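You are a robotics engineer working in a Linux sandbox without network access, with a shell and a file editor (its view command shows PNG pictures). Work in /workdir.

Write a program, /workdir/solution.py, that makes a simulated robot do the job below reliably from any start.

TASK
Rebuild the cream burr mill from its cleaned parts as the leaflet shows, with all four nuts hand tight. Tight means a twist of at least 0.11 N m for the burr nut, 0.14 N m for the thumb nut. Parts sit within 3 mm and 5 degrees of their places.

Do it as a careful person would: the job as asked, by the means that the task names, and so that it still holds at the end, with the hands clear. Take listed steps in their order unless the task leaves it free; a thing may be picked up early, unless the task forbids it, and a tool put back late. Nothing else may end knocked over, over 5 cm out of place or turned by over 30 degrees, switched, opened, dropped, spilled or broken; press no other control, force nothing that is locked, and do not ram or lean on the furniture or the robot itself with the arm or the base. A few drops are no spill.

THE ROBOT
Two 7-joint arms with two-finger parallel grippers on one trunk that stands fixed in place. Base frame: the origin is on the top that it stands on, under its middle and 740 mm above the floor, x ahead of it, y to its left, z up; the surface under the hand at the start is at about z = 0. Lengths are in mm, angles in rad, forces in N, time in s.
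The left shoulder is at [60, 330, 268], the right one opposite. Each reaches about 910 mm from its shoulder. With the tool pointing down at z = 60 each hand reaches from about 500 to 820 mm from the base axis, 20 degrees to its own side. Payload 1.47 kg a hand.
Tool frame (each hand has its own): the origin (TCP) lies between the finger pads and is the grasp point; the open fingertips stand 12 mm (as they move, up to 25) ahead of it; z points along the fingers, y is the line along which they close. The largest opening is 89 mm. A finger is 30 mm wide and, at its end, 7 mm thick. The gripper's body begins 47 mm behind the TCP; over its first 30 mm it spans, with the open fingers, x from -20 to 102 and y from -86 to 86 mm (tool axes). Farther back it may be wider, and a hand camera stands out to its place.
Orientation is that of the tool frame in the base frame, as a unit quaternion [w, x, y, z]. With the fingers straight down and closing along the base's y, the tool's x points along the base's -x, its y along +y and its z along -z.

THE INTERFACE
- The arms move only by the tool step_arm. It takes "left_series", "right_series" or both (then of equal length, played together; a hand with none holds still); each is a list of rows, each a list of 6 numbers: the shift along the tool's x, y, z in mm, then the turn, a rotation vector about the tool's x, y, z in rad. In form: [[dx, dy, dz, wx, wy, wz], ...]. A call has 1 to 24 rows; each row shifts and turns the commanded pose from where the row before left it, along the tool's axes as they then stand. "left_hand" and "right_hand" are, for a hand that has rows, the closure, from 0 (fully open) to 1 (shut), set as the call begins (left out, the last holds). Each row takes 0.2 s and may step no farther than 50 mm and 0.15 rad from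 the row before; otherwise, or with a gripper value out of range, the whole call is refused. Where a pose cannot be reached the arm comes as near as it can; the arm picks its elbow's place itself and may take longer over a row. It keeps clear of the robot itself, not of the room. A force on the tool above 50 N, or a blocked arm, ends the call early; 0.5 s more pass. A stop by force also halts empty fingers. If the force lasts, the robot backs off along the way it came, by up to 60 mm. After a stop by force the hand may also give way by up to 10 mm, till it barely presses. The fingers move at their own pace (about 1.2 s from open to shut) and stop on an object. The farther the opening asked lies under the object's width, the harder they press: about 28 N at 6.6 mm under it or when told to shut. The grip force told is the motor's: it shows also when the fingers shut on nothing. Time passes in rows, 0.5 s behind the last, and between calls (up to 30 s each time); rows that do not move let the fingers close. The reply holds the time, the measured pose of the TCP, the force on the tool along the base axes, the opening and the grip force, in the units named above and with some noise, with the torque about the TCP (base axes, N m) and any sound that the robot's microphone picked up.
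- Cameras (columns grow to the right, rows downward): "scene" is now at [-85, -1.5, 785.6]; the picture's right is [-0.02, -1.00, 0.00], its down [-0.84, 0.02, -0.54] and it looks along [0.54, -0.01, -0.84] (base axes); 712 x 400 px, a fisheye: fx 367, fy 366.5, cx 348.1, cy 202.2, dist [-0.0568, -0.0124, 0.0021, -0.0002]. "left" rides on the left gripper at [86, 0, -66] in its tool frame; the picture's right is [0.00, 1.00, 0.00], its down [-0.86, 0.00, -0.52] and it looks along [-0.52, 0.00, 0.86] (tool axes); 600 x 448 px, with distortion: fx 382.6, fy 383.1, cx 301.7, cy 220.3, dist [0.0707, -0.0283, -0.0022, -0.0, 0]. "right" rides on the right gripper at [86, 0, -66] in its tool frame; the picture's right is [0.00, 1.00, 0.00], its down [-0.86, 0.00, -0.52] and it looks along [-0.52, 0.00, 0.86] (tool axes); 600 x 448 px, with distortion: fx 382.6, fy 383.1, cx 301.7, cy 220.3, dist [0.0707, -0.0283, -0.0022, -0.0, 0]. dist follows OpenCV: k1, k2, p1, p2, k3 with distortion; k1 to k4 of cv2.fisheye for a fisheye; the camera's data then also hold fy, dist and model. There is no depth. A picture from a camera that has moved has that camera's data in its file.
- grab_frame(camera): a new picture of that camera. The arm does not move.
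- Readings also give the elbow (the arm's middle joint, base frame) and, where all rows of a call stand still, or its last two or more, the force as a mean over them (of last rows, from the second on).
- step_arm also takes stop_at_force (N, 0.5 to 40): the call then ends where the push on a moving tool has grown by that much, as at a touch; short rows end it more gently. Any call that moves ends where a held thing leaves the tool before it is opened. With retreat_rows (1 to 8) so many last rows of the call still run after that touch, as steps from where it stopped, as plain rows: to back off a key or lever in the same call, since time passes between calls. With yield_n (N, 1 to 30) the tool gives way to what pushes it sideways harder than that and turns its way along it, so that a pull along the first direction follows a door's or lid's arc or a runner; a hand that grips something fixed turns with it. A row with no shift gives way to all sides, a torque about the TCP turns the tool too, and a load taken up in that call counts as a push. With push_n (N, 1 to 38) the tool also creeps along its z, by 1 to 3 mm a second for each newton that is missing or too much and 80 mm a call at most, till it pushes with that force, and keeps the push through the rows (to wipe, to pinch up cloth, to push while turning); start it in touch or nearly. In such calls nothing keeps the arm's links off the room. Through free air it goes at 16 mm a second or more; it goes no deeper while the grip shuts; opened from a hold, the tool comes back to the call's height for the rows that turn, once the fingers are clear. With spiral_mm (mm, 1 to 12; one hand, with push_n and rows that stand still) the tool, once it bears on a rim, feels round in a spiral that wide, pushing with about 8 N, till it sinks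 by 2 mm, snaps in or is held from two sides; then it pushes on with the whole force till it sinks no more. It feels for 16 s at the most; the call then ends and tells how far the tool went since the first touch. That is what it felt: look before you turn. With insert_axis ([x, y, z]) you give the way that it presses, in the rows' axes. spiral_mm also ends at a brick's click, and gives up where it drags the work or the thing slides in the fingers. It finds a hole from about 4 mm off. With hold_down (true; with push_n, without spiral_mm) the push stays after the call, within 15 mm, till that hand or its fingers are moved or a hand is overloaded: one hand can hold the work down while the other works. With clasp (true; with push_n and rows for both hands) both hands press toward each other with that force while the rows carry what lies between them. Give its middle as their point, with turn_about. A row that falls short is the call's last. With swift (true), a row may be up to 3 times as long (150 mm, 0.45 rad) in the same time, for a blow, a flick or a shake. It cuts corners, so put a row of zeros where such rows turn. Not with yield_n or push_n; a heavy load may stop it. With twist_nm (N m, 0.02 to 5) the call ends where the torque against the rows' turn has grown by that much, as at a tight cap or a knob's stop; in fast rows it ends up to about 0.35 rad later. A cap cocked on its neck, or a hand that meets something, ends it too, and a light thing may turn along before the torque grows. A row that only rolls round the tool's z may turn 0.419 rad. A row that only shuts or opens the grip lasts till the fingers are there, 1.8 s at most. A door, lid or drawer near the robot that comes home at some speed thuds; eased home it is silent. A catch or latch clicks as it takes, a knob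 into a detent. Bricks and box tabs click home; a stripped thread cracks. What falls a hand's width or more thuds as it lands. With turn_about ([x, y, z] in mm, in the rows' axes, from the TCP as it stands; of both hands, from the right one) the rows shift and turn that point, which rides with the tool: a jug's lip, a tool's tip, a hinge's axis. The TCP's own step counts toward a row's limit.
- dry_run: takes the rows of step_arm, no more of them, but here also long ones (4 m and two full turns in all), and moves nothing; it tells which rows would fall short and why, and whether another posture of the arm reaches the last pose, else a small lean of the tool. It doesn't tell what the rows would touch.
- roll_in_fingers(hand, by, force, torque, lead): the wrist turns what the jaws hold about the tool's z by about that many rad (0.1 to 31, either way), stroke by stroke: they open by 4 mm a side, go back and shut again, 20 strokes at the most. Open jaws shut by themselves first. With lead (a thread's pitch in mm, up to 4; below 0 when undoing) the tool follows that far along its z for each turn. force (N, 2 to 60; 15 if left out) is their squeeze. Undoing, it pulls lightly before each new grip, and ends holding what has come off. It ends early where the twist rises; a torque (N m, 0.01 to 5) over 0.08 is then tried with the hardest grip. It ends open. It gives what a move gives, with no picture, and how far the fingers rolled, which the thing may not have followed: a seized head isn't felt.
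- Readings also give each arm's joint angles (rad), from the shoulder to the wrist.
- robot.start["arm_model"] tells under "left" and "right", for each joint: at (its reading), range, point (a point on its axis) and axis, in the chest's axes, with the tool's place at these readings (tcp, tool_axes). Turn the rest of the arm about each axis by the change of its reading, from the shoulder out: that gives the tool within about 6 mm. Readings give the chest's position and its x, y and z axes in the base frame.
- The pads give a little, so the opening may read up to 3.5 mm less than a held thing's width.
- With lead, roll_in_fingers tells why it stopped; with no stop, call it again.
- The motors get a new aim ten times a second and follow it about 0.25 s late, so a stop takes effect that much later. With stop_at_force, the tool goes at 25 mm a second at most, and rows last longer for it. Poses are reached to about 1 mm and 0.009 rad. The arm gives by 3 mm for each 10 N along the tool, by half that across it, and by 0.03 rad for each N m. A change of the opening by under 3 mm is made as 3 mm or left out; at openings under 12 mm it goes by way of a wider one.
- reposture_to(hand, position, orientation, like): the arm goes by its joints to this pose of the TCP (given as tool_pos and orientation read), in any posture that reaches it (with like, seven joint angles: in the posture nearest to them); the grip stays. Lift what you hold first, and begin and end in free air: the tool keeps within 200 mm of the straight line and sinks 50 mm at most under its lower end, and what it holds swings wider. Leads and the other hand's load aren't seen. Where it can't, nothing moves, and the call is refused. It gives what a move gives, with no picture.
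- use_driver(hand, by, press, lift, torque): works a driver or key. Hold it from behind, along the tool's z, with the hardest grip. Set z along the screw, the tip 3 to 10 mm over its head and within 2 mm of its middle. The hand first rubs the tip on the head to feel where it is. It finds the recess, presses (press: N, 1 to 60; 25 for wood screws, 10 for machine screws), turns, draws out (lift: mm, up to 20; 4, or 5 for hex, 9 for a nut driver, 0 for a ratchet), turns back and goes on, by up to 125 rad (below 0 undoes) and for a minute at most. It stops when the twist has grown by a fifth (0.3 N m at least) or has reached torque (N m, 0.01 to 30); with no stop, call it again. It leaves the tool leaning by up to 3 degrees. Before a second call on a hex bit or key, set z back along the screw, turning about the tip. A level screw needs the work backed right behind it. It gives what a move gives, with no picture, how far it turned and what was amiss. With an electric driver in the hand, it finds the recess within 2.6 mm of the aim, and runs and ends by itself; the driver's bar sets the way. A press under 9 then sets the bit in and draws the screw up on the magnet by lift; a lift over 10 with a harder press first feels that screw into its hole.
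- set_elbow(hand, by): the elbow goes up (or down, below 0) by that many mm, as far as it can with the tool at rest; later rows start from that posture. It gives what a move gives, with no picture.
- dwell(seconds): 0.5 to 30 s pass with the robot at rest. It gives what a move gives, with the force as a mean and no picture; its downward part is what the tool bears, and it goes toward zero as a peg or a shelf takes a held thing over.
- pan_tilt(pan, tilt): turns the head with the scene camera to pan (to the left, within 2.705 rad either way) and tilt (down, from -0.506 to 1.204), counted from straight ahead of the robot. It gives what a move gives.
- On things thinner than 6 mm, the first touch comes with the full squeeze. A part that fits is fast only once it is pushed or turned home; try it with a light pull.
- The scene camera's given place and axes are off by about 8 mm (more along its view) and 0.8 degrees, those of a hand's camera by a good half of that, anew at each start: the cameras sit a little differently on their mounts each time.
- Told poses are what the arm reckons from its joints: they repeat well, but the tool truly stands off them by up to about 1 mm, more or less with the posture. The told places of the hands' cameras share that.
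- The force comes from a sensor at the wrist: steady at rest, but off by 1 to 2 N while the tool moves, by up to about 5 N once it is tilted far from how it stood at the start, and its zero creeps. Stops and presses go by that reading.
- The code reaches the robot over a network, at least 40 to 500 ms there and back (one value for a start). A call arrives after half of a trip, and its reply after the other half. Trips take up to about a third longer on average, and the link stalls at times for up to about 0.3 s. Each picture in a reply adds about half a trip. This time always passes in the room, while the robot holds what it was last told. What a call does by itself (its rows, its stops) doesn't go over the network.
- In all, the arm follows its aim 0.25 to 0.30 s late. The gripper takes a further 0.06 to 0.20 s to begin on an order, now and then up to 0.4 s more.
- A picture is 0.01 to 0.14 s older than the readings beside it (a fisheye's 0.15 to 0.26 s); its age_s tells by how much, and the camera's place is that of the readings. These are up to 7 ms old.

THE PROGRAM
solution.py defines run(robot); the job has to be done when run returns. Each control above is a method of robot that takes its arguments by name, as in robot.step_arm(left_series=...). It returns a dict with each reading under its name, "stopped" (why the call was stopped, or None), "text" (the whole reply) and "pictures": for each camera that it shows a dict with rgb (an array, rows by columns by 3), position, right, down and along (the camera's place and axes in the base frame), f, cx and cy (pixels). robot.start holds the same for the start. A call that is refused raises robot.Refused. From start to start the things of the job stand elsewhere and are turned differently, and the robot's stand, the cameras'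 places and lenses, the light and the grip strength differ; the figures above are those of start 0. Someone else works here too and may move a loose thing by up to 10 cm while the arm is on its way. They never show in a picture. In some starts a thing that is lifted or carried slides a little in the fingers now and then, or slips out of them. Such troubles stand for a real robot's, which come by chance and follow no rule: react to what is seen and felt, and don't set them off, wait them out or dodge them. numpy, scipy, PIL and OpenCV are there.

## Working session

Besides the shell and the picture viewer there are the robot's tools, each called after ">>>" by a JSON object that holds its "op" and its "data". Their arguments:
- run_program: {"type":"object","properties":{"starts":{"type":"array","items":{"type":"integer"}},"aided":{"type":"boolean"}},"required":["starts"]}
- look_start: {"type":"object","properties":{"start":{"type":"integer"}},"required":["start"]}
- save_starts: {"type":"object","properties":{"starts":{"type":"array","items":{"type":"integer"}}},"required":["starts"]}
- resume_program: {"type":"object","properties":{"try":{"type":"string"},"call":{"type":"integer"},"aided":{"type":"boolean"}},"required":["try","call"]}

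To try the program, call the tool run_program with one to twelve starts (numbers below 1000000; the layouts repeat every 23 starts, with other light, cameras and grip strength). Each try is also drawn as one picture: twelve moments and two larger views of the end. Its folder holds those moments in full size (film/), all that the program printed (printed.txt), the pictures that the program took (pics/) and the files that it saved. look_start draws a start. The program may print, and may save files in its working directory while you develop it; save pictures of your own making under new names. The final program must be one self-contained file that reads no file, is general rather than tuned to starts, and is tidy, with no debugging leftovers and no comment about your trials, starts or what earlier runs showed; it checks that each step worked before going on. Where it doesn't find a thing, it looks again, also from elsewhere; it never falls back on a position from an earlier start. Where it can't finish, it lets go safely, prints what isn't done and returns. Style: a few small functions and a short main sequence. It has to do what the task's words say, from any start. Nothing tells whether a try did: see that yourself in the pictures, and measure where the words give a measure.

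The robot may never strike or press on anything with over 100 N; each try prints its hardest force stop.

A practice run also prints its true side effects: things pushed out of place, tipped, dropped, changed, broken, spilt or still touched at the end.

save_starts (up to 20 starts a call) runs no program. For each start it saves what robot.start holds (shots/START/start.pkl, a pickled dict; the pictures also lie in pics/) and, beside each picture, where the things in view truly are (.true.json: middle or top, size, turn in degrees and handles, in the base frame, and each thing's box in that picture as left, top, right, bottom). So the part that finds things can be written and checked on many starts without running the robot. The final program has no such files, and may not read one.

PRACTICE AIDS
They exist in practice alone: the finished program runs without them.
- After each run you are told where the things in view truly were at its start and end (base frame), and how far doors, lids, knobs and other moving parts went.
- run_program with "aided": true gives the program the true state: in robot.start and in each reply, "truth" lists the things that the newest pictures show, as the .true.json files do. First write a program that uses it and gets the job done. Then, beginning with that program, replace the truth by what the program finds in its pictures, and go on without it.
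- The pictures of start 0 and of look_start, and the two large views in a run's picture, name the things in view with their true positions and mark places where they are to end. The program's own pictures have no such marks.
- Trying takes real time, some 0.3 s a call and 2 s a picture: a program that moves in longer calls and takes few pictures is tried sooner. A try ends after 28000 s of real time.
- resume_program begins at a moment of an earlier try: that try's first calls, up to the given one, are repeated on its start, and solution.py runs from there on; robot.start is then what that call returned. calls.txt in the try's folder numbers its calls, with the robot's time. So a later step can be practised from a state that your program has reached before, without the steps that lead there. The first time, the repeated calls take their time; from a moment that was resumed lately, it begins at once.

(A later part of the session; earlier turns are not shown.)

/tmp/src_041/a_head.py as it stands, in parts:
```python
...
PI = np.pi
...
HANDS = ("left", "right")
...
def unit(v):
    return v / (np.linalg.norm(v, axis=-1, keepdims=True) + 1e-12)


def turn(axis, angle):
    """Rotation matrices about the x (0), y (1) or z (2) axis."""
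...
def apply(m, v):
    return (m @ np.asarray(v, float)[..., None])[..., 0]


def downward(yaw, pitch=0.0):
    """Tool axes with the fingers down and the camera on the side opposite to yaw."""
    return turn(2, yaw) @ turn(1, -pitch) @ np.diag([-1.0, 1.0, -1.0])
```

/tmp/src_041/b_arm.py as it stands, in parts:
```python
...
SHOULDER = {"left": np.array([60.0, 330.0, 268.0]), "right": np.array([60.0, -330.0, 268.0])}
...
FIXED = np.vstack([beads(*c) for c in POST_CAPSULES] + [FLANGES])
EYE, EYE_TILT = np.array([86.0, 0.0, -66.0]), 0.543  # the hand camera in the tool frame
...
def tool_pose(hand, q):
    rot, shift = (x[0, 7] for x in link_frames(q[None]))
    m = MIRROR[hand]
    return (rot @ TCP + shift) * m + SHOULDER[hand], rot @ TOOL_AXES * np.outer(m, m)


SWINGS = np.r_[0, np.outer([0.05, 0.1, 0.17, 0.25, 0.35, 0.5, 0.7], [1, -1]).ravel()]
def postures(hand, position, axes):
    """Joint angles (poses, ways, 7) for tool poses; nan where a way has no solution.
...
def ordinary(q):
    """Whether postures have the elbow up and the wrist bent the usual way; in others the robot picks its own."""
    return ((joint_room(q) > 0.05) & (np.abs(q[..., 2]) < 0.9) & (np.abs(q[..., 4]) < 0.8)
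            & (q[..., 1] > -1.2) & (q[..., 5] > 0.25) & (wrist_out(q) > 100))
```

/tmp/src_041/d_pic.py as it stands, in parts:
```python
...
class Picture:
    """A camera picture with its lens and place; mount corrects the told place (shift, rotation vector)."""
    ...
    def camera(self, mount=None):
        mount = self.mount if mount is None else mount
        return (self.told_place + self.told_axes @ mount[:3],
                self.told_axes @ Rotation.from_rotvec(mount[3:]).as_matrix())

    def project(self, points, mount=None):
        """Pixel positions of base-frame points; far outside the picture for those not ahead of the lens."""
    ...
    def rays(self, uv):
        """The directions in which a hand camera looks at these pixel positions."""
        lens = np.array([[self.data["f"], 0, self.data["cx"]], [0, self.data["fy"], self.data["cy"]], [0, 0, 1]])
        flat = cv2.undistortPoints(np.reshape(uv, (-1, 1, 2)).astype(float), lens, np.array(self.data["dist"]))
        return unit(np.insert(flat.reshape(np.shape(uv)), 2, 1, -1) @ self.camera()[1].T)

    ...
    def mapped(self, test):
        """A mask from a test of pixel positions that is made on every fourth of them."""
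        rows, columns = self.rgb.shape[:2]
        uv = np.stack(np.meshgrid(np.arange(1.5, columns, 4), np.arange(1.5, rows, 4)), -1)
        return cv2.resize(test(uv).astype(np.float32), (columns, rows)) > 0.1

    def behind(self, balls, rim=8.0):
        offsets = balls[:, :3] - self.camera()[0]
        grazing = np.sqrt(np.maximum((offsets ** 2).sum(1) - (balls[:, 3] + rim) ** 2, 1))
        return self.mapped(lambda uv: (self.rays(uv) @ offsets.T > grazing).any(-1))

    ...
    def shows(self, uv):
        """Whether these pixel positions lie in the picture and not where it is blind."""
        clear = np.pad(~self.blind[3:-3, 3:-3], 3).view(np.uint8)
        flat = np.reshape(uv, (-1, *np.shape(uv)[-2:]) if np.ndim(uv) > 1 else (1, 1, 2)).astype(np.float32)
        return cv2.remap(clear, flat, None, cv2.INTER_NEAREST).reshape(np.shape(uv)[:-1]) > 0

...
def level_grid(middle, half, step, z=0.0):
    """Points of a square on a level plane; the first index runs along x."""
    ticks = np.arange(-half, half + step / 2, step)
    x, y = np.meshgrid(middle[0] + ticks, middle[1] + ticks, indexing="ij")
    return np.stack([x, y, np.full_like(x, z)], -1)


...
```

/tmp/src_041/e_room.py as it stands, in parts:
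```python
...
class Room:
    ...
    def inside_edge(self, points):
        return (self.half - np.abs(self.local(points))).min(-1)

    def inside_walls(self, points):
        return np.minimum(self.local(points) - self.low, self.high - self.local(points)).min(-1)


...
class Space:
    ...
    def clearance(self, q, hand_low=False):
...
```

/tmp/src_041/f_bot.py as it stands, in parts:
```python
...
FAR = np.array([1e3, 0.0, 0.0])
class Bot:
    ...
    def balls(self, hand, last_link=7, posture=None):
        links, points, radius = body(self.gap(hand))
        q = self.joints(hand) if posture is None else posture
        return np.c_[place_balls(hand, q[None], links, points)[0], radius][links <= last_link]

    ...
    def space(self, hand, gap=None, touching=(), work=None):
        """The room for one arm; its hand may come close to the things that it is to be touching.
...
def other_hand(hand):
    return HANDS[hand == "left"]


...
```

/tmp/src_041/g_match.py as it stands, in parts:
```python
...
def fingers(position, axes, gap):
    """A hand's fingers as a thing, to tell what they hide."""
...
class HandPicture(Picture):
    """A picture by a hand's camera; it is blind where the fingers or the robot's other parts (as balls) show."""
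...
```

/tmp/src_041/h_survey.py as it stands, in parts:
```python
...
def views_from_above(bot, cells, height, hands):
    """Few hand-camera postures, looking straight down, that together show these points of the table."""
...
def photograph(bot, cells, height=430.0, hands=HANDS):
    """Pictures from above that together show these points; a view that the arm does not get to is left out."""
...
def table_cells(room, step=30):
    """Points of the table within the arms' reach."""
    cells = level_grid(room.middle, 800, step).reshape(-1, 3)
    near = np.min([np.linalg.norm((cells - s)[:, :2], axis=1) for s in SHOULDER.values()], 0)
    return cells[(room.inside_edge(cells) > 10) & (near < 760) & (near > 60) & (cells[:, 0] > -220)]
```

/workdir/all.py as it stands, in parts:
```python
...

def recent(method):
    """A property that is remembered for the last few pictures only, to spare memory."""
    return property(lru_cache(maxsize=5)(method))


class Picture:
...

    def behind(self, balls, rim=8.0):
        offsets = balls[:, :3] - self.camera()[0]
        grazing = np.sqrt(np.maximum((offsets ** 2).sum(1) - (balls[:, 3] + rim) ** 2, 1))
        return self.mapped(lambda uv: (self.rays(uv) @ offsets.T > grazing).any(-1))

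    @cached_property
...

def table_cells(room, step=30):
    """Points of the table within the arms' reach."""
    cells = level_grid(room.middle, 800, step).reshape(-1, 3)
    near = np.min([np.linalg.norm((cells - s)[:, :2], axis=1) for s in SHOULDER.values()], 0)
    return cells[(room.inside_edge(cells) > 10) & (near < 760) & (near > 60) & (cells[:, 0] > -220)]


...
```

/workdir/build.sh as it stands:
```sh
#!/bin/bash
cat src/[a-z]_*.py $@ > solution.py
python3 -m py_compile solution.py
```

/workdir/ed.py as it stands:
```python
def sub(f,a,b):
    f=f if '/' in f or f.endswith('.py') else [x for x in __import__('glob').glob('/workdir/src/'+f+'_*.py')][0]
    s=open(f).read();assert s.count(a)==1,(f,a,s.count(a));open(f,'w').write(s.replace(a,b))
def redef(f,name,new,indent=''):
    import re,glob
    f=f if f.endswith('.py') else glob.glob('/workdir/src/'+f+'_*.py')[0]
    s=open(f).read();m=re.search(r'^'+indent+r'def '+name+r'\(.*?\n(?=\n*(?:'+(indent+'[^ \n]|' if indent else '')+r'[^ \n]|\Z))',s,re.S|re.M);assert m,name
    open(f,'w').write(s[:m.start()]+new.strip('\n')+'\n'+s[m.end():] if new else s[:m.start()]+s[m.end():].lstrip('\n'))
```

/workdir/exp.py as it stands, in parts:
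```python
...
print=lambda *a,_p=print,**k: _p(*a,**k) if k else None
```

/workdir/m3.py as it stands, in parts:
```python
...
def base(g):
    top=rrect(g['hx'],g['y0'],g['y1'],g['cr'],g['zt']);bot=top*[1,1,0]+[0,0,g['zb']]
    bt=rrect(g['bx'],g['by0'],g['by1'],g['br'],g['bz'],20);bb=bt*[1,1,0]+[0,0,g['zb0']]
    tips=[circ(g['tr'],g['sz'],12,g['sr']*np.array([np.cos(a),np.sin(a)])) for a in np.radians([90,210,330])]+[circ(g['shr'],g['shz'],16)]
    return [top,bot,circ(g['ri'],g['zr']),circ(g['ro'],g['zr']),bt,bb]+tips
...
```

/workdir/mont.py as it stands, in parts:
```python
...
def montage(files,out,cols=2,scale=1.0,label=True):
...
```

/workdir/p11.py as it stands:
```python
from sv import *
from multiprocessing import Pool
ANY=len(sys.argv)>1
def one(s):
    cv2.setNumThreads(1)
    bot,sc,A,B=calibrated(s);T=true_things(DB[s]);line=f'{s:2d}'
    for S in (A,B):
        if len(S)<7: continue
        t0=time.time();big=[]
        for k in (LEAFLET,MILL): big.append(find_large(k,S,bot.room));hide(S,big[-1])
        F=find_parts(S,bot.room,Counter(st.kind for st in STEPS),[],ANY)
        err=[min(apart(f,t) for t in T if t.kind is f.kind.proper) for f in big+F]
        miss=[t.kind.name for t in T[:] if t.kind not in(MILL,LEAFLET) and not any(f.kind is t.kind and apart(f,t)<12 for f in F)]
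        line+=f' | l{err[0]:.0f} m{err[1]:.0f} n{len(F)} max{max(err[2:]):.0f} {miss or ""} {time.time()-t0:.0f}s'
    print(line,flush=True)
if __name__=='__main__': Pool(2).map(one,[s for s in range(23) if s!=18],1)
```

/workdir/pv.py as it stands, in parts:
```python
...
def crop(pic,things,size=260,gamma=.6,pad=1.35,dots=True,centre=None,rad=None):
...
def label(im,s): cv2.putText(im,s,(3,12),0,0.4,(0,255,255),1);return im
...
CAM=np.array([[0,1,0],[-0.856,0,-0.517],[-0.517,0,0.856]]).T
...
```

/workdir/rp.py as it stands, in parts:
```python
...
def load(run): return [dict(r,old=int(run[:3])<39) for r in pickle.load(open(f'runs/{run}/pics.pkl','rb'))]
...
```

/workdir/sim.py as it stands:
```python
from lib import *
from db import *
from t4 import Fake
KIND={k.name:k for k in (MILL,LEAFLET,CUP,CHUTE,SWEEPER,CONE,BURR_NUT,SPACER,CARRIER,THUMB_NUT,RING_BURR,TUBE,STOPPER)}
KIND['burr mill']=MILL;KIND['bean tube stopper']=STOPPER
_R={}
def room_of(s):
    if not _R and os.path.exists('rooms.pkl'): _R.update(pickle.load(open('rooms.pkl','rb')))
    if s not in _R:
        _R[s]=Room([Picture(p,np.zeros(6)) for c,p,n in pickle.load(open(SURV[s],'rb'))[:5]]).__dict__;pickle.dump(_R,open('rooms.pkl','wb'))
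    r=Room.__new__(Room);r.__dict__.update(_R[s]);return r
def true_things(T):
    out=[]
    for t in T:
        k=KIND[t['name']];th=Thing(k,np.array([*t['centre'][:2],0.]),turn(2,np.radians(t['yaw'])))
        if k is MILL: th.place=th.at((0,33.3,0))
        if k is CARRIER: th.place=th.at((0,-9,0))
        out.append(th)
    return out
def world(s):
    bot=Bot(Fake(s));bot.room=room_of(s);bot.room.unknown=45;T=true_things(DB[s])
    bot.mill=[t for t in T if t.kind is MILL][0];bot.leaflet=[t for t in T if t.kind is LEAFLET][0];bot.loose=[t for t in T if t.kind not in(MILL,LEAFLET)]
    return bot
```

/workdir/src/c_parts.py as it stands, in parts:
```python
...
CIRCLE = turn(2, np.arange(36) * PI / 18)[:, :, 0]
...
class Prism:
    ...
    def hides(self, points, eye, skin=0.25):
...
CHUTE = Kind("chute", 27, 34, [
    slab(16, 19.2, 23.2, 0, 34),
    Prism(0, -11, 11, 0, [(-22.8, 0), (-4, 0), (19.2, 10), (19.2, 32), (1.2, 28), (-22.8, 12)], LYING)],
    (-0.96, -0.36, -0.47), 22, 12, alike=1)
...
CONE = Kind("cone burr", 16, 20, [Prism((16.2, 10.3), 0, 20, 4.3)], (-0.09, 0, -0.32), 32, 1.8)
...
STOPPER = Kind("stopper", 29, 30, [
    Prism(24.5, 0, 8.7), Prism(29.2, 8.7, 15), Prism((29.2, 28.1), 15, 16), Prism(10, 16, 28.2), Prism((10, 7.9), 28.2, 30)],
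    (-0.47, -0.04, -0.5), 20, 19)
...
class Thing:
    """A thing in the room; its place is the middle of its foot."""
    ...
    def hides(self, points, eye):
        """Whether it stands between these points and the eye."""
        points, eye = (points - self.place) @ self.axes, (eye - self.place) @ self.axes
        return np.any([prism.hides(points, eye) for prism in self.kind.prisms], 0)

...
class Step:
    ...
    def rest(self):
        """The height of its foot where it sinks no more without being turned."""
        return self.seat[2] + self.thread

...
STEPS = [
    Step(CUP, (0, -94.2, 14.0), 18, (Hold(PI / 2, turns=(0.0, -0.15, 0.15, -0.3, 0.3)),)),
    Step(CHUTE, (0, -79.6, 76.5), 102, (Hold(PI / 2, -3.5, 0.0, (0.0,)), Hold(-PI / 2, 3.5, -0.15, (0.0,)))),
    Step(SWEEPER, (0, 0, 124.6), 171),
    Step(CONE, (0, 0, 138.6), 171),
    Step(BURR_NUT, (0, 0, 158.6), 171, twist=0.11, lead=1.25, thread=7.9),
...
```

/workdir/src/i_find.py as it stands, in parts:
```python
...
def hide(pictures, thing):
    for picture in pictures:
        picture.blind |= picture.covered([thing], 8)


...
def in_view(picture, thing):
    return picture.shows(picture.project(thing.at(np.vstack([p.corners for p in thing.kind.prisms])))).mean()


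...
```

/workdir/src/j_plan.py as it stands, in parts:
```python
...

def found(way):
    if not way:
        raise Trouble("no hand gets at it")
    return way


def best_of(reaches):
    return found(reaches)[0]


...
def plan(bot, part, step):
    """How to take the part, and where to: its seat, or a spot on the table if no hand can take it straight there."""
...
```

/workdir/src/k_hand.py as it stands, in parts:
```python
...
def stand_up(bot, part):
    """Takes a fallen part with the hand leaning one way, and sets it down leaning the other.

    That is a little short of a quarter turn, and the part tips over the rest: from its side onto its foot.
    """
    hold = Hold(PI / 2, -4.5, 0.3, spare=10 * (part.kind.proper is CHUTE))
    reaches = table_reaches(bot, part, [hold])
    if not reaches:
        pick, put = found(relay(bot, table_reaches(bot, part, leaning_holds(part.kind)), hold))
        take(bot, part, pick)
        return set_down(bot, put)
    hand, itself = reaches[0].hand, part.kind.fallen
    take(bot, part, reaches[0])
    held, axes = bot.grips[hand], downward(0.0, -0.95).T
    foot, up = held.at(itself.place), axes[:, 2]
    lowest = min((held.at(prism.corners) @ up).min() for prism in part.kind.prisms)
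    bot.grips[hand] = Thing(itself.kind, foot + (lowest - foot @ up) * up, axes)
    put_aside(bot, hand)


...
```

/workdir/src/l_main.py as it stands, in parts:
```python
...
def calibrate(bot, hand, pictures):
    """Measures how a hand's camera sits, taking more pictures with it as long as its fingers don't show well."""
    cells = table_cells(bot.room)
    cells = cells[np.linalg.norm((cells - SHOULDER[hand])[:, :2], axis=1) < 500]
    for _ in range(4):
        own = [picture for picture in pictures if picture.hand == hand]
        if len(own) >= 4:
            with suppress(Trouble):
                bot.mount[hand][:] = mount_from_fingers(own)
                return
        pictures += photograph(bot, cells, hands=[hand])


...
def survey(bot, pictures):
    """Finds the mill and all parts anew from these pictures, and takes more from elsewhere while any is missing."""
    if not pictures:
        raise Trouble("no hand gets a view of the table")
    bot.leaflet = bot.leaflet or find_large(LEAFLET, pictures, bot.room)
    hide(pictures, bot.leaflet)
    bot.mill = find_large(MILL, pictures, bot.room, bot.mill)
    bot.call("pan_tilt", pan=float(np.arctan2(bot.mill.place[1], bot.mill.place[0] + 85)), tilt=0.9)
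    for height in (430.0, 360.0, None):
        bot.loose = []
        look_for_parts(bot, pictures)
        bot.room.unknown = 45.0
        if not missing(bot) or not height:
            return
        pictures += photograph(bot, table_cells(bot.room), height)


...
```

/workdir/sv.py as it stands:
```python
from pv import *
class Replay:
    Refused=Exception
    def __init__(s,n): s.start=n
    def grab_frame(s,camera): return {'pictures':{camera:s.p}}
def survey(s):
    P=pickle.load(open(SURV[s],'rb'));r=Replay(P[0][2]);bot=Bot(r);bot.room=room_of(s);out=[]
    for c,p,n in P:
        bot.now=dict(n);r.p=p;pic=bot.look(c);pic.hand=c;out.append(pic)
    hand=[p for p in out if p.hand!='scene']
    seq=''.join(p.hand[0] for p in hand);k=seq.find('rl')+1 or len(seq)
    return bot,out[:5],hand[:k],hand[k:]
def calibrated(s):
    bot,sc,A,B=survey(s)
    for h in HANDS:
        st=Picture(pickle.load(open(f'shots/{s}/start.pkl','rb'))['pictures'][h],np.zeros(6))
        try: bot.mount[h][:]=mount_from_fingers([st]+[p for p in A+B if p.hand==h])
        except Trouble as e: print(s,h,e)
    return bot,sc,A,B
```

```bash
cd /workdir; sed -i 's/def found(way):/def required(way):/; s/return found(reaches)\[0\]/return required(reaches)[0]/' src/j_plan.py; sed -i 's/pick, put = found(relay/pick, put = required(relay/' src/k_hand.py; ./build.sh dev.py; cat vw.py pv.py lib.py | head -70; cat runs/040_start5/pics/021_left.json | head -c 900; echo; tail -5 runs/040_start5/calls.txt; cat runs/040_start5/printed.txt; tail -3 runs/040_start5/log.txt
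```

```text
from bench import *
def tr(r,kind,near=None):
    c=[x for x in r['now'].get('truth') or [] if x['name']==TN.get(kind.name,kind.name)]
    if near is None: c=sorted(c,key=lambda x:-(x['tilt']>3))
    else: c=sorted(c,key=lambda x:np.linalg.norm((np.array(x['centre'])-near)[:2]))
    return c[0] if c else None
_L={}
def LD(run):
    if run not in _L: _L.clear();_L[run]=load(run)
    return _L[run]
def shots(run,a,b,kind,size=200,most=6,rad=None):
    out=[]
    for r in LD(run):
        if a<=r['n']<=b and r['cam'] in HANDS:
            t=tr(r,kind);bb,p=botat(r)
            if t and p.shows(p.project(np.array(t['centre'],float))) and len(out)<most:
                out.append(label(crop(p,[Thing(kind,np.array(t['centre'])-UP*kind.height/2)],size,dots=False,rad=rad),f"{run[9:]}:{r['n']} t{t['tilt']} z{t['centre'][2]:.0f}"))
    return out
from sim import *
def crop(pic,things,size=260,gamma=.6,pad=1.35,dots=True,centre=None,rad=None):
    t=things[0];eye=pic.camera()[0];c=t.at((0,0,t.kind.height/2)) if centre is None else centre
    uv=pic.project(c);r=(rad or np.hypot(t.kind.radius,t.kind.height/2)*pad)*pic.data['f']/((c-eye)@pic.camera()[1][:,2]);k=size/2/r
    M=np.array([[k,0,size/2-k*uv[0]],[0,k,size/2-k*uv[1]]])
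    im=cv2.warpAffine(pic.rgb[...,::-1].copy(),M,(size,size),flags=cv2.INTER_CUBIC);im=(255*(im/255.)**gamma).astype(np.uint8)
    if dots:
        for t in things:
            for p in pic.project(t.at(t.edges(eye)[0]))@M[:,:2].T+M[:,2]:
                if np.abs(p).max()<5000: cv2.circle(im,(int(p[0]*8),int(p[1]*8)),7,(0,255,0),-1,cv2.LINE_AA,3)
    return im
def label(im,s): cv2.putText(im,s,(3,12),0,0.4,(0,255,255),1);return im
def pose_of(n,h):
    w,x,y,z=n[h+'_orientation'];return np.array(n[h+'_tool_pos']),Rotation.from_quat([x,y,z,w]).as_matrix()
CAM=np.array([[0,1,0],[-0.856,0,-0.517],[-0.517,0,0.856]]).T
def mkpic(p,mount=None,gap=89,n=None,h=None):
    pic=Picture(p,np.zeros(6) if mount is None else mount.copy());ax=pic.told_axes@CAM.T;u,_,v=np.linalg.svd(ax);ax=u@v
    pic.tool=pic.told_place-ax@EYE,ax
    if n is not None:
        gap=n[h+'_finger_gap'];pic.tool=np.array(n[h+'_tool_pos']),ax;pic.told_place=pic.tool[0]+ax@EYE
    pic.gap=gap;pic.blind=pic.covered([fingers(*pic.tool,gap)],3);return pic
import glob,pickle,warnings,time,sys,json
exec(compile(''.join(open(f).read() for f in sorted(glob.glob('src/[a-z]_*.py'))),'all.py','exec'))
open('all.py','w').write(''.join(open(f).read() for f in sorted(glob.glob('src/[a-z]_*.py'))))
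from mont import montage
np.set_printoptions(precision=1,suppress=True,linewidth=200)
{"position": [250.2, 652.7, 430.6], "right": [0.8599, -0.5105, -0.0001], "down": [-0.5105, -0.8599, 0.0037], "along": [-0.002, -0.0031, -1.0], "f": 382.6, "cx": 301.7, "cy": 220.3, "fy": 383.1, "dist": [0.0707, -0.0283, -0.0022, -0.0, 0], "model": "radial", "age_s": 0.045}
145 274.7 s step_arm
146 278.4 s step_arm
147 281.6 s step_arm
148 284.6 s reposture_to
149 287.0 s reposture_to
146 278.4 step_arm {'right_series': (4, [0.1, -0.1, -70.0, 0.0, 0.0, 0.0]), 'stop_at_force': 10} [415.3  96.4 103.9] F [ 0.2  0.4 -0.4] Tz 0.0 gap 25.7 0.0 q [0.92, 0.42, -0.05, 1.85, 0.03, 0.87, 2.42] 
147 281.6 step_arm {'left_series': (1, [0.0, 0.0, 0.0, 0.0, 0.0, 0.0]), 'left_hand': 0.550561797752809} [ -69.5   43.4 1024. ] F [-0.1 -4.2 -1.2] Tz 0.52 gap 40.0 0.1 q [0.35, -0.45, 0.0, 1.1, 0.01, 0.6, -0.0] 
148 284.6 reposture_to {'hand': 'right'} [-97.4  84.4 591.9] F [ 0.9 -1.  -0.6] Tz 0.15 gap 25.7 0.1 q [1.0, -0.01, 0.06, 1.47, 0.02, 0.74, 1.21] 
```

```bash
cd /workdir; cat > q27.py <<'EOF'
from vw import *
out=[]
for f in sorted(glob.glob('runs/040_start5/pics/*.json')):
    if 'scene' in f or 'true' in f: continue
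    d=json.load(open(f));d['rgb']=cv2.imread(f[:-4]+'png')[...,::-1];p=Picture(d,np.zeros(6));t=Thing(CONE,np.array([-131.,2,0]))
    if p.shows(p.project(t.middle)): out.append(label(crop(p,[t],200,rad=110,dots=False),f[-14:]+str(p.told_place.round())))
print(len(out));montage(out,'v/a.png',4) if False else cv2.imwrite('v/a.png',np.vstack([np.hstack((out+[np.zeros_like(out[0])]*4)[i:i+4]) for i in range(0,len(out),4)]))
print([(t['name'],t['centre']) for t in DB[5] if 'cone' in t['name']])
EOF
python3 q27.py
```

```text
6
[('cone burr', [-131.0, 2.0, 10.0])]
```

View /workdir/v/a.png

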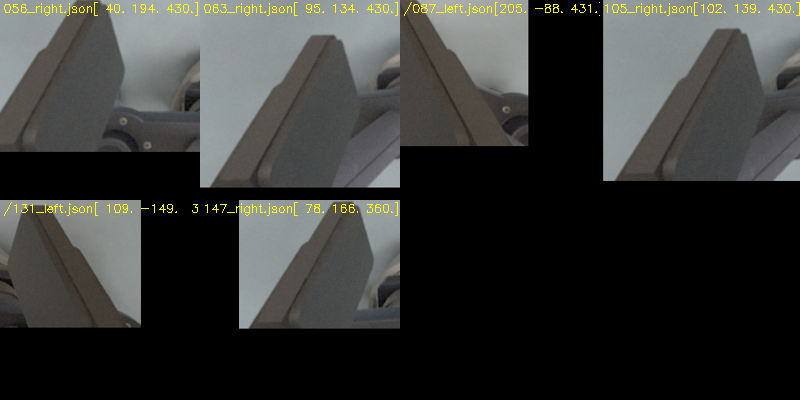

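```bash
cd /workdir; cat > q28.py <<'EOF'
from pv import *
from multiprocessing import Pool
d0=json.load(open('start0/pics/000_left.json'))
def fake_pic(bot,hand,q):
    p,a=tool_pose(hand,q);c=a@CAM;d=dict(d0,position=p+a@EYE,right=c[:,0],down=c[:,1],along=c[:,2],rgb=np.zeros((448,600,3),np.uint8))
    robot=np.vstack([bot.balls(hand,6,q),bot.balls(other_hand(hand),posture=bot.rest(other_hand(hand),FAR)),FIXED])
    return HandPicture(d,np.zeros(6),hand,fingers(p,a,89),robot)
def one(s):
    cv2.setNumThreads(1)
    bot=world(s);L,M,T=bot.leaflet,bot.mill,bot.loose;line=f'{s:2d}'
    for rep in range(2):
      for first in (True,False):
        bot.leaflet,bot.mill,bot.loose,bot.room.unknown=(None,None,[],270) if first else (L,M,[],45)
        t0=time.time();V=views_from_above(bot,table_cells(bot.room),430,HANDS);dt=time.time()-t0;P=[fake_pic(bot,h,q) for h,q in V]
        for t in (L,M): hide(P,t)
        n=[sum(in_view(p,t)>.9 for p in P) for t in T]
        line+=f' | {len(V)} '+' '.join(f'{t.kind.name[:5]}{t.place[:2].round().astype(int)}' for t,k in zip(T,n) if k==0)
    print(line,f'{dt:.0f}s',flush=True)
if __name__=='__main__': Pool(2).map(one,[int(a) for a in sys.argv[1:]] or range(23),1)
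EOF
python3 q28.py; python3 -c "
from pv import *
for s in range(23):
    b=world(s);print(s,[(t.kind.name[:5],*t.place[:2].round().astype(int).tolist()) for t in b.loose if t.place[0]<40],len(b.loose))"
```

```text
 1 | 10 chute[  51 -231] space[ 458 -204] | 11 chute[  51 -231] | 10 chute[  51 -231] | 11 chute[  51 -231] 0s
 0 | 9 space[ 416 -205] | 12  | 13  | 14  0s
 2 | 12  | 12  | 13  | 12  0s
 3 | 12  | 11  | 13  | 14  0s
 5 | 11 cone [-131    2] | 9 cone [-131    2] bean [-44 241] | 13 cone [-131    2] | 11 cone [-131    2] bean [-44 241] 0s
 4 | 12 burr [ 483 -213] | 10  | 12  | 12  0s
 6 | 13  | 14  | 13  | 12  0s
 7 | 13 dosin[225  29] | 12  | 12 dosin[225  29] sweep[258 -60] | 13  0s
 8 | 11  | 12  | 12  | 11  0s
 9 | 10 stopp[348  31] | 11 chute[432 172] | 12  | 11 stopp[348  31] 0s
11 | 13 stopp[-108  -90] | 11 space[ 518 -117] | 13  | 13  0s
10 | 12  | 11  | 12  | 14  0s
12 | 13  | 11  | 12  | 11  0s
13 | 12  | 10  | 12 bean [360  80] | 12  0s
15 | 12  | 11 burr [ 485 -156] | 11  | 13  0s
14 | 12  | 12 chute[492 -36] | 12 chute[492 -36] | 14 chute[492 -36] 0s
16 | 12  | 12  | 11  | 14  0s
17 | 12  | 12  | 12  | 13  0s
18 | 12  | 9 dosin[153 -49] space[ 393 -183] | 10  | 11  0s
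19 | 12  | 11  | 11  | 13  0s
20 | 12  | 11  | 12  | 12  0s
21 | 11  | 12  | 12  | 11  0s
22 | 14  | 11  | 14  | 13  0s
0 [('cone ', -52, -149), ('burr ', 33, 92)] 15
1 [('cone ', -90, -185)] 15
2 [] 15
3 [] 15
4 [('chute', -38, 125)] 15
5 [('cone ', -131, 2), ('bean ', -44, 241)] 15
6 [] 15
7 [] 15
8 [('cone ', -38, 151)] 15
9 [('dosin', 29, 180)] 15
10 [] 15
11 [('stopp', -108, -90)] 15
12 [] 15
13 [] 15
14 [] 15
15 [('dosin', -52, 121), ('stopp', -29, -160)] 15
16 [] 15
17 [] 15
18 [('cone ', 26, 227)] 15
19 [] 15
20 [] 15
21 [] 15
22 [] 15
```

```bash
cd /workdir; cat > ed8.py <<'EOF'
from ed import *
sub('d','''        offsets = balls[:, :3] - self.camera()[0]
        grazing = np.sqrt(np.maximum((offsets ** 2).sum(1) - (balls[:, 3] + rim) ** 2, 1))
        return self.mapped(lambda uv: (self.rays(uv) @ offsets.T > grazing).any(-1))
''','''        return self.mapped(lambda uv: meets(self.camera()[0], self.rays(uv), balls))
''')
sub('d','def behind(self, balls, rim=8.0):','def behind(self, balls):')
sub('d','''def recent(method):''','''def meets(eye, rays, balls, rim=8.0):
    """Whether rays from the eye pass through or close by any of the balls."""
    offsets = balls[:, :3] - eye
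    grazing = np.sqrt(np.maximum((offsets ** 2).sum(1) - (balls[:, 3] + rim) ** 2, 1))
    return (rays @ offsets.T > grazing).any(-1)


def recent(method):''')
redef('h','views_from_above','''
def shown_from(bot, hand, q, cells, robot):
    """The points of the table that a hand's camera would show in this posture, with a part's width round them."""
    position, axes = tool_pose(hand, q)
    eye = position + axes @ EYE
    x, y, z = ((cells - eye) @ axes @ turn(1, -EYE_TILT)).T
    shown = (np.abs(y) < 0.66 * z) & (x < 0.48 * z) & (x > -0.28 * z) & (z < 520)
    points = (cells[shown][:, None] + 20 * CIRCLE[::9]).reshape(-1, 3)
    hidden = meets(eye, unit(points - eye), np.vstack([robot, bot.balls(hand, 6, q)]))
    for thing in filter(None, (bot.leaflet, bot.mill)):
        hidden |= thing.hides(points, eye)
    shown[shown] = ~hidden.reshape(-1, 4).any(1)
    return shown


def viewpoints(bot, hand, height, askew, pitch):
    """Free postures with the hand's camera at this height, and turned by askew from the way to the arm's base."""
    eyes = level_grid(SHOULDER[hand] + bot.rng.uniform(-40, 40, 3), 700, 80, height).reshape(-1, 3)
    eyes = eyes[bot.room.inside_edge(eyes) > 40]
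    axes = downward(np.arctan2(*(SHOULDER[hand] - eyes).T[1::-1]) + askew, pitch)
    q = postures(hand, eyes - apply(axes, EYE), axes)[:, ::len(SWINGS)]
    q = q[np.arange(len(q)), np.nan_to_num(np.abs(q[..., [2, 4]]).sum(-1), nan=9).argmin(1)]
    q = q[ordinary(q) & (np.abs(q[:, 0]) < 2.2)]
    return q[bot.space(hand, work=FAR).clearance(q) > 35] if len(q) else q


def views_from_above(bot, cells, height, hands):
    """Few hand-camera postures that together show these points: straight down, and aslant for what that leaves out."""
    robot = {hand: np.vstack([FIXED, bot.balls(other_hand(hand), posture=bot.rest(other_hand(hand), FAR))]) for hand in hands}
    views, enough = [], 1 + 0.003 * len(cells)
    for bearings in ([(0.0, -EYE_TILT)], [(askew, 0.0) for askew in (-2.6, -1.6, 1.6, 2.6)]):
        options = [(hand, q, shown_from(bot, hand, q, cells, robot[hand]))
                   for hand in hands for bearing in bearings for q in viewpoints(bot, hand, height, *bearing)]
        unseen = np.ones(len(cells), bool)
        while options:
            hand, q, shown = max(options, key=lambda o: (o[2] & unseen).sum())
            if (shown & unseen).sum() < enough:
                break
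            views.append((hand, q))
            unseen &= ~shown
        cells = cells[unseen]
    return sorted(views, key=lambda v: (v[0], v[1][0]))
''')
EOF
python3 ed8.py; python3 -c "
from pv import *
print(CAM, turn(1,-EYE_TILT))"; python3 q28.py
```

```text
[[ 0.  -0.9 -0.5]
 [ 1.   0.   0. ]
 [ 0.  -0.5  0.9]] [[ 0.9  0.  -0.5]
 [ 0.   1.   0. ]
 [ 0.5  0.   0.9]]
 1 | 13 space[ 458 -204] thumb[ 488 -172] | 12 chute[  51 -231] | 12 chute[  51 -231] | 15 chute[  51 -231] 2s
 0 | 12  | 13  | 13  | 14  2s
 3 | 12  | 11  | 15  | 10  2s
 2 | 13  | 12  | 12  | 15  2s
 5 | 14 cone [-131    2] | 15 cone [-131    2] | 14  | 12  2s
 4 | 12  | 14  | 15  | 14  2s
 6 | 12  | 12  | 12  | 11  2s
 7 | 13  | 11  | 13  | 14  2s
 8 | 14  | 13  | 14  | 13  2s
 9 | 15  | 15  | 16  | 13  1s
11 | 14 stopp[-108  -90] | 14 stopp[-108  -90] | 14 stopp[-108  -90] | 15  2s
10 | 14  | 12  | 15  | 13  2s
12 | 13 burr [322 -46] | 13  | 12  | 13  2s
13 | 13  | 14  | 13  | 14  2s
14 | 13  | 15  | 13  | 14 chute[492 -36] 2s
15 | 13  | 15  | 13  | 15  2s
16 | 15  | 13  | 13  | 12  3s
17 | 13  | 12  | 14  | 12  3s
18 | 13  | 12  | 14  | 14  2s
19 | 13  | 12  | 13  | 12  2s
20 | 13  | 13  | 14  | 13  3s
21 | 12  | 13  | 11  | 13  2s
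22 | 15  | 12  | 15  | 13  1s
```

```bash
cd /workdir; cat > ed9.py <<'EOF'
from ed import *
sub('h','''def table_cells(''','''def left_out(cells, pictures):
    """The points that none of the pictures shows with a part's width round them."""
    return cells[~np.any([p.shows(p.project(cells[:, None] + 28 * CIRCLE[::6])).all(1) for p in pictures], 0)]


def table_cells(''')
sub('h','20 * CIRCLE[::9]','25 * CIRCLE[::9]')
sub('l','''    for height in (430.0, 360.0, None):''','''    cells = table_cells(bot.room)
    for height, anew in ((400.0, False), (360.0, True), (320.0, False), (None, None)):''')
sub('l','''        pictures += photograph(bot, table_cells(bot.room), height)
''','''        pictures += photograph(bot, cells if anew else left_out(cells, pictures), height)
''')
sub('q28.py','''    for rep in range(2):
      for first in (True,False):
''','''    for rep in range(3):
      P=[];C=table_cells(bot.room);line+=' ||'
      for first in (True,False):
''')
sub('q28.py','V=views_from_above(bot,table_cells(bot.room),430,HANDS);dt=time.time()-t0;P=[','V=views_from_above(bot,C if first else left_out(C,P),430 if first else 400,HANDS);dt=time.time()-t0;P+=[')
EOF
python3 ed9.py; python3 q28.py
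```

```text
 0 || | 12  | 10  || | 13  | 11  || | 12  | 13  1s
 1 || | 13  | 10  || | 13 chute[  51 -231] | 12  || | 12 chute[  51 -231] | 11 chute[  51 -231] 1s
 3 || | 14  | 6  || | 15  | 5  || | 13  | 6  1s
 2 || | 12  | 9  || | 12  | 11  || | 14  | 7  1s
 5 || | 14 cone [-131    2] | 8 cone [-131    2] || | 14  | 10  || | 13 cone [-131    2] | 8 cone [-131    2] 1s
 4 || | 12  | 8  || | 15  | 8  || | 15  | 8  1s
 6 || | 13  | 8  || | 12  | 8  || | 13  | 8  1s
 7 || | 13  | 9  || | 13  | 8  || | 12  | 8  1s
 8 || | 14  | 8  || | 14  | 8  || | 13  | 13  1s
 9 || | 15  | 10  || | 17  | 6  || | 13  | 12  1s
10 || | 14  | 8  || | 15  | 8  || | 13  | 8  1s
11 || | 14  | 9  || | 15 stopp[-108  -90] | 9  || | 16  | 10  1s
12 || | 12 burr [322 -46] | 8  || | 12  | 7  || | 14  | 7  1s
13 || | 13  | 8  || | 13  | 9  || | 12  | 8  1s
14 || | 13  | 7  || | 13  | 6  || | 13  | 9  1s
15 || | 13  | 8  || | 15  | 8  || | 14  | 9  1s
17 || | 13  | 8  || | 14  | 7  || | 13  | 7  1s
16 || | 15  | 9  || | 13  | 9  || | 15  | 10  1s
18 || | 14  | 9  || | 15  | 12  || | 14  | 12  1s
19 || | 13  | 8  || | 13  | 11  || | 14 bean [256 515] | 9  2s
21 || | 11  | 11  || | 13  | 7  || | 13  | 8  2s
20 || | 13  | 8  || | 14  | 6  || | 13  | 7  2s
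22 || | 15  | 8  || | 15  | 10  || | 14  | 9  1s
```

```bash
cd /workdir; cat > q29.py <<'EOF'
from pv import *
for s,name in ((5,CONE),(11,STOPPER),(1,CHUTE)):
    bot=world(s);t=[t for t in bot.loose if t.kind is name][0];print(s,t.place,'edge',bot.room.inside_edge(t.place),'walls',bot.room.inside_walls(t.place))
    st=[x for x in STEPS if x.kind is name][0]
    try:
        a,b=plan(bot,t,st);print(' plan',a.hand,a.hold.pitch,round(a.cost,1),a.posture,b.thing.place)
    except Trouble as e: print(e)
    C=table_cells(bot.room);C=C[np.linalg.norm(C-t.place,axis=1)<50];print(len(C))
    bot.loose=[]
    for h in (430,400,360,320,280):
      line=f' h{h}:'
      for hand in HANDS:
        robot=np.vstack([FIXED, bot.balls(other_hand(hand), posture=bot.rest(other_hand(hand), FAR))])
        for bearing in [(0.0,-EYE_TILT)]+[(a,0.) for a in (-2.6,-1.6,-.8,.8,1.6,2.6,PI)]+[(a,-EYE_TILT) for a in (-1.6,1.6)]:
            Q=np.vstack([viewpoints(bot,hand,h,*bearing) for _ in range(3)]);n=sum(shown_from(bot,hand,q,t.place[None],robot)[0] for q in Q)
            line+=f' {n}'
        line+=' |'
      print(line)
EOF
python3 q29.py
```

```text
5 [-131.    2.    0.] edge 191.6259730661065 walls 314.70205614730315
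 plan right 0.55 1.6 [ 2.3  0.4 -0.   2.  -0.3  1.3 -0.4] [-270.   60.    0.]
9
 h430: 0 0 1 1 0 0 0 0 0 0 | 0 0 0 0 0 1 0 0 0 1 |
 h400: 0 0 3 1 0 0 0 0 0 0 | 0 0 0 0 0 3 0 0 0 1 |
 h360: 0 0 3 0 0 0 0 0 0 0 | 0 0 0 0 2 3 0 0 0 0 |
 h320: 0 1 1 0 0 0 0 0 0 0 | 0 0 0 0 0 3 0 0 0 0 |
 h280: 0 1 2 0 0 0 0 0 0 0 | 0 0 0 0 0 0 1 0 0 0 |
11 [-108.  -90.    0.] edge 121.25294686845069 walls 390.1951567648054
 plan right 0.0 1.1 [ 2.2 -0.4  0.   2.8 -0.   0.8 -1.7] [388.7 -35.6 218.6]
8
 h430: 8 0 0 0 12 10 9 0 1 0 | 0 9 30 9 0 2 3 0 8 9 |
 h400: 4 0 0 0 17 19 7 0 0 0 | 0 10 30 13 0 2 2 0 4 9 |
 h360: 3 0 0 0 20 25 5 0 0 0 | 0 7 23 17 0 1 4 0 4 4 |
 h320: 1 0 0 0 9 15 3 0 0 0 | 0 6 20 9 0 1 1 0 1 4 |
 h280: 0 0 0 0 6 3 1 0 0 0 | 0 2 13 7 1 0 2 0 0 2 |
1 [  51. -231.    0.] edge 176.77672690160162 walls 576.7767269016016
 plan right 0.55 2.6 [ 2.  -0.4 -0.1  2.9 -0.1  1.2 -0.1] [257.5  37.5   0. ]
8
 h430: 22 8 3 1 21 21 22 0 6 0 | 0 0 17 30 31 5 0 0 36 35 |
 h400: 18 4 3 0 26 25 15 0 3 0 | 0 0 18 37 26 3 0 0 28 33 |
 h360: 15 1 2 0 27 25 9 0 4 0 | 0 0 14 37 13 4 0 0 17 25 |
 h320: 10 1 0 0 17 18 6 0 3 0 | 0 0 12 22 9 2 0 0 9 14 |
 h280: 0 0 0 0 9 9 1 0 0 0 | 0 0 7 7 0 3 0 0 5 5 |
```

```bash
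cd /workdir; cat > ed10.py <<'EOF'
from ed import *
sub('h','def viewpoints(bot, hand, height, askew, pitch):','def viewpoints(bot, hand, height, askew, pitch, spacing):')
sub('h','700, 80, height)','700, spacing, height)')
sub('h','views, enough = [], 1 + 0.003 * len(cells)','views, enough = [], max(0.005 * len(cells), 1)')
sub('h','([(0.0, -EYE_TILT)], [(askew, 0.0) for askew in (-2.6, -1.6, 1.6, 2.6)])','([(0.0, -EYE_TILT, 80)], [(askew, 0.0, 55) for askew in (-2.6, -1.6, -0.8, 0.8, 1.6, 2.6)])')
sub('h','''    points = (cells[shown]''','''    if not shown.any():
        return shown
    points = (cells[shown]''')
EOF
python3 ed10.py; python3 q28.py 1 5 11 14 19 12 0 9
```

```text
 5 || | 14  | 9  || | 12  | 10  || | 13  | 12  2s
 1 || | 13 chute[  51 -231] | 9 chute[  51 -231] || | 11 chute[  51 -231] | 10 chute[  51 -231] || | 12 chute[  51 -231] | 11 chute[  51 -231] 3s
11 || | 12 stopp[-108  -90] | 10  || | 14  | 9  || | 15 stopp[-108  -90] | 8  3s
14 || | 13  | 7  || | 12  | 9  || | 12  | 9  4s
19 || | 13  | 8  || | 12  | 9  || | 14  | 6  4s
12 || | 12 burr [322 -46] | 8  || | 11  | 6  || | 12  | 7  4s
 9 || | 15  | 11  || | 12  | 9  || | 13  | 10  3s
 0 || | 12  | 12  || | 12  | 13  || | 14  | 12  3s
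```

```bash
cd /workdir; sed -i 's/,\[\],ANY)/,[],set(k.kind for k in STEPS) if ANY else set())/' p11.py; time python3 p11.py
```

```text
 0 | l3 m1 n15 max3  12s
 1 | l1 m1 n15 max3  13s
 3 | l0 m0 n15 max2  17s | l0 m1 n15 max2  14s
 2 | l0 m2 n15 max5  16s | l2 m3 n14 max5 ['spacer'] 16s
 4 | l1 m0 n15 max4  16s | l1 m1 n15 max3  13s
 5 | l1 m1 n15 max4  15s | l2 m1 n15 max3  16s
 6 | l2 m1 n15 max2  17s | l0 m0 n15 max3  13s
 7 | l4 m2 n15 max5  14s | l3 m2 n15 max6  15s
 9 | l3 m1 n15 max5  14s | l2 m1 n15 max5  12s
 8 | l1 m2 n15 max3  17s | l2 m2 n15 max3  16s
10 | l6 m1 n15 max5  15s | l4 m2 n15 max5  13s
11 | l3 m2 n15 max5  16s | l1 m2 n14 max5 ['chute'] 15s
12 | l3 m2 n15 max4  17s | l2 m2 n15 max5  15s
13 | l1 m2 n15 max2  15s | l0 m2 n15 max2  16s
14 | l3 m2 n15 max4  12s | l2 m2 n15 max3  14s
15 | l3 m3 n15 max4  14s | l0 m1 n15 max4  18s
16 | l3 m2 n15 max5  14s | l2 m1 n15 max3  17s
17 | l2 m1 n15 max7  16s | l2 m1 n15 max5  15s
19 | l1 m0 n15 max4  16s | l2 m1 n15 max3  15s
20 | l3 m2 n15 max4  16s | l3 m1 n15 max4  14s
21 | l8 m1 n15 max4  16s | l3 m1 n15 max3  12s
22 | l1 m1 n15 max4  19s | l0 m1 n15 max2  15s
real	5m27.909s
user	10m29.317s
sys	0m2.610s
```

```bash
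cd /workdir; time python3 f2.py
```

```text
0 rrllllrrrllrrrl <sweep pick clear 4 berth 4> sweep:l p0.3 c1.8 cone :l p-0.3 c0.9 stopp:r p0.55 c1.0 10s
1 llllllllrrlrrlr <chute pick clear -2 berth -2> chute:r p0.55X c2.6 sweep:r p0.55 c1.5 space:r p0.3 c0.7 space:r p0.55 c0.7 10s
2 lllllrlrrrrrlrr space:r p0.55 c1.6 ring :l p-0.3 c0.5 5s
3 rrlllrrrrrrrrll space:r p0.3 c1.3 6s
4 lllllllrlrrrrlr sweep:l p0.3 c1.7 5s
6 rlllrllrrrrlrlr dosin:l p0.55 c0.6 [chute 2.4+0.9] burr :l p0.3 c0.4 6s
5 rrrrlllrlllrlrl aside sweeper wheel 0.7 0.0 aside thumb nut 0.5 0.3 SHIFT 52->14 [37.2 -7.9  0. ] [('r', np.float64(0.2)), ('r', np.float64(0.2))] cone :r p0.55 c1.6 [burr  2.0+1.3] space:l p0.0 c0.3 thumb:l p0.0 c0.3 11s
7 lrlllrrrrlllrll thumb:l p0.3 c0.8 6s
9 rllrrrrllrrllrr aside sweeper wheel 1.0 0.0 aside cone burr 0.5 0.0 SHIFT 38->-0 [37.9 -2.7  0. ] [('r', np.float64(0.8)), ('r', np.float64(1.4))] space:l p0.0 c0.3 space:l p0.0 c0.3 thumb:l p0.0 c0.2 10s
8 lrrrrrrllrlllrl cone :r p-0.3 c0.8 <space pick clear -1 berth 2> space:l p-1.0 c2.8 thumb:l p-1.0 c2.5 15s
10 rrlllrrrrrrrlll  5s
11 lllllllrllrrrrr chute:l p0.0 c1.1 cone :r p0.55 c1.9 burr :r p-0.55 c2.0 burr :r p0.3 c0.9 8s
12 llrlrrllrlllllr stopp:l p0.55 c0.7 6s
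13 lllrlrrrrrrrlrr space:l p0.3 c1.3 ring :r p0.3 c0.6 6s
14 lllllrlrlrrrllr chute:r p0.3X c1.6 ring :r p0.55 c0.4 6s
15 lllllrrrllrrlrl chute:l p0.3 c0.9 burr :l p0.55 c1.2 7s
16 rlrrlrrrrrllrrl sweep:l p0.55 c0.7 space:l p0.55 c0.8 bean :l p0.3 c0.8 9s
17 lrllrllllllllll  6s
19 rllllllllllrlll stopp:l p0.55 c0.8 6s
18 lllllllrllrrrlr cone :l p0.55 c2.0 space:r p0.55 c0.9 8s
21 lllrlllrlllllll  4s
20 rrrllrrrrllrrrr thumb:r p0.55 c1.3 bean :l p0.55 c1.3 stopp:l p0.3 c0.9 9s
22 llllllrlllrllll aside burr carrier 0.3 0.0 aside ring burr 0.2 0.0 SHIFT 12->-26 [13.  35.7  0. ] [('l', np.float64(0.3)), ('l', np.float64(0.6))] thumb:l p-0.3 c0.6 6s
real	1m27.209s
user	2m38.274s
sys	0m11.577s
```

```bash
cd /workdir; ./build.sh dev.py; cp -r src /tmp/src_042
```

```text
(no output)
```

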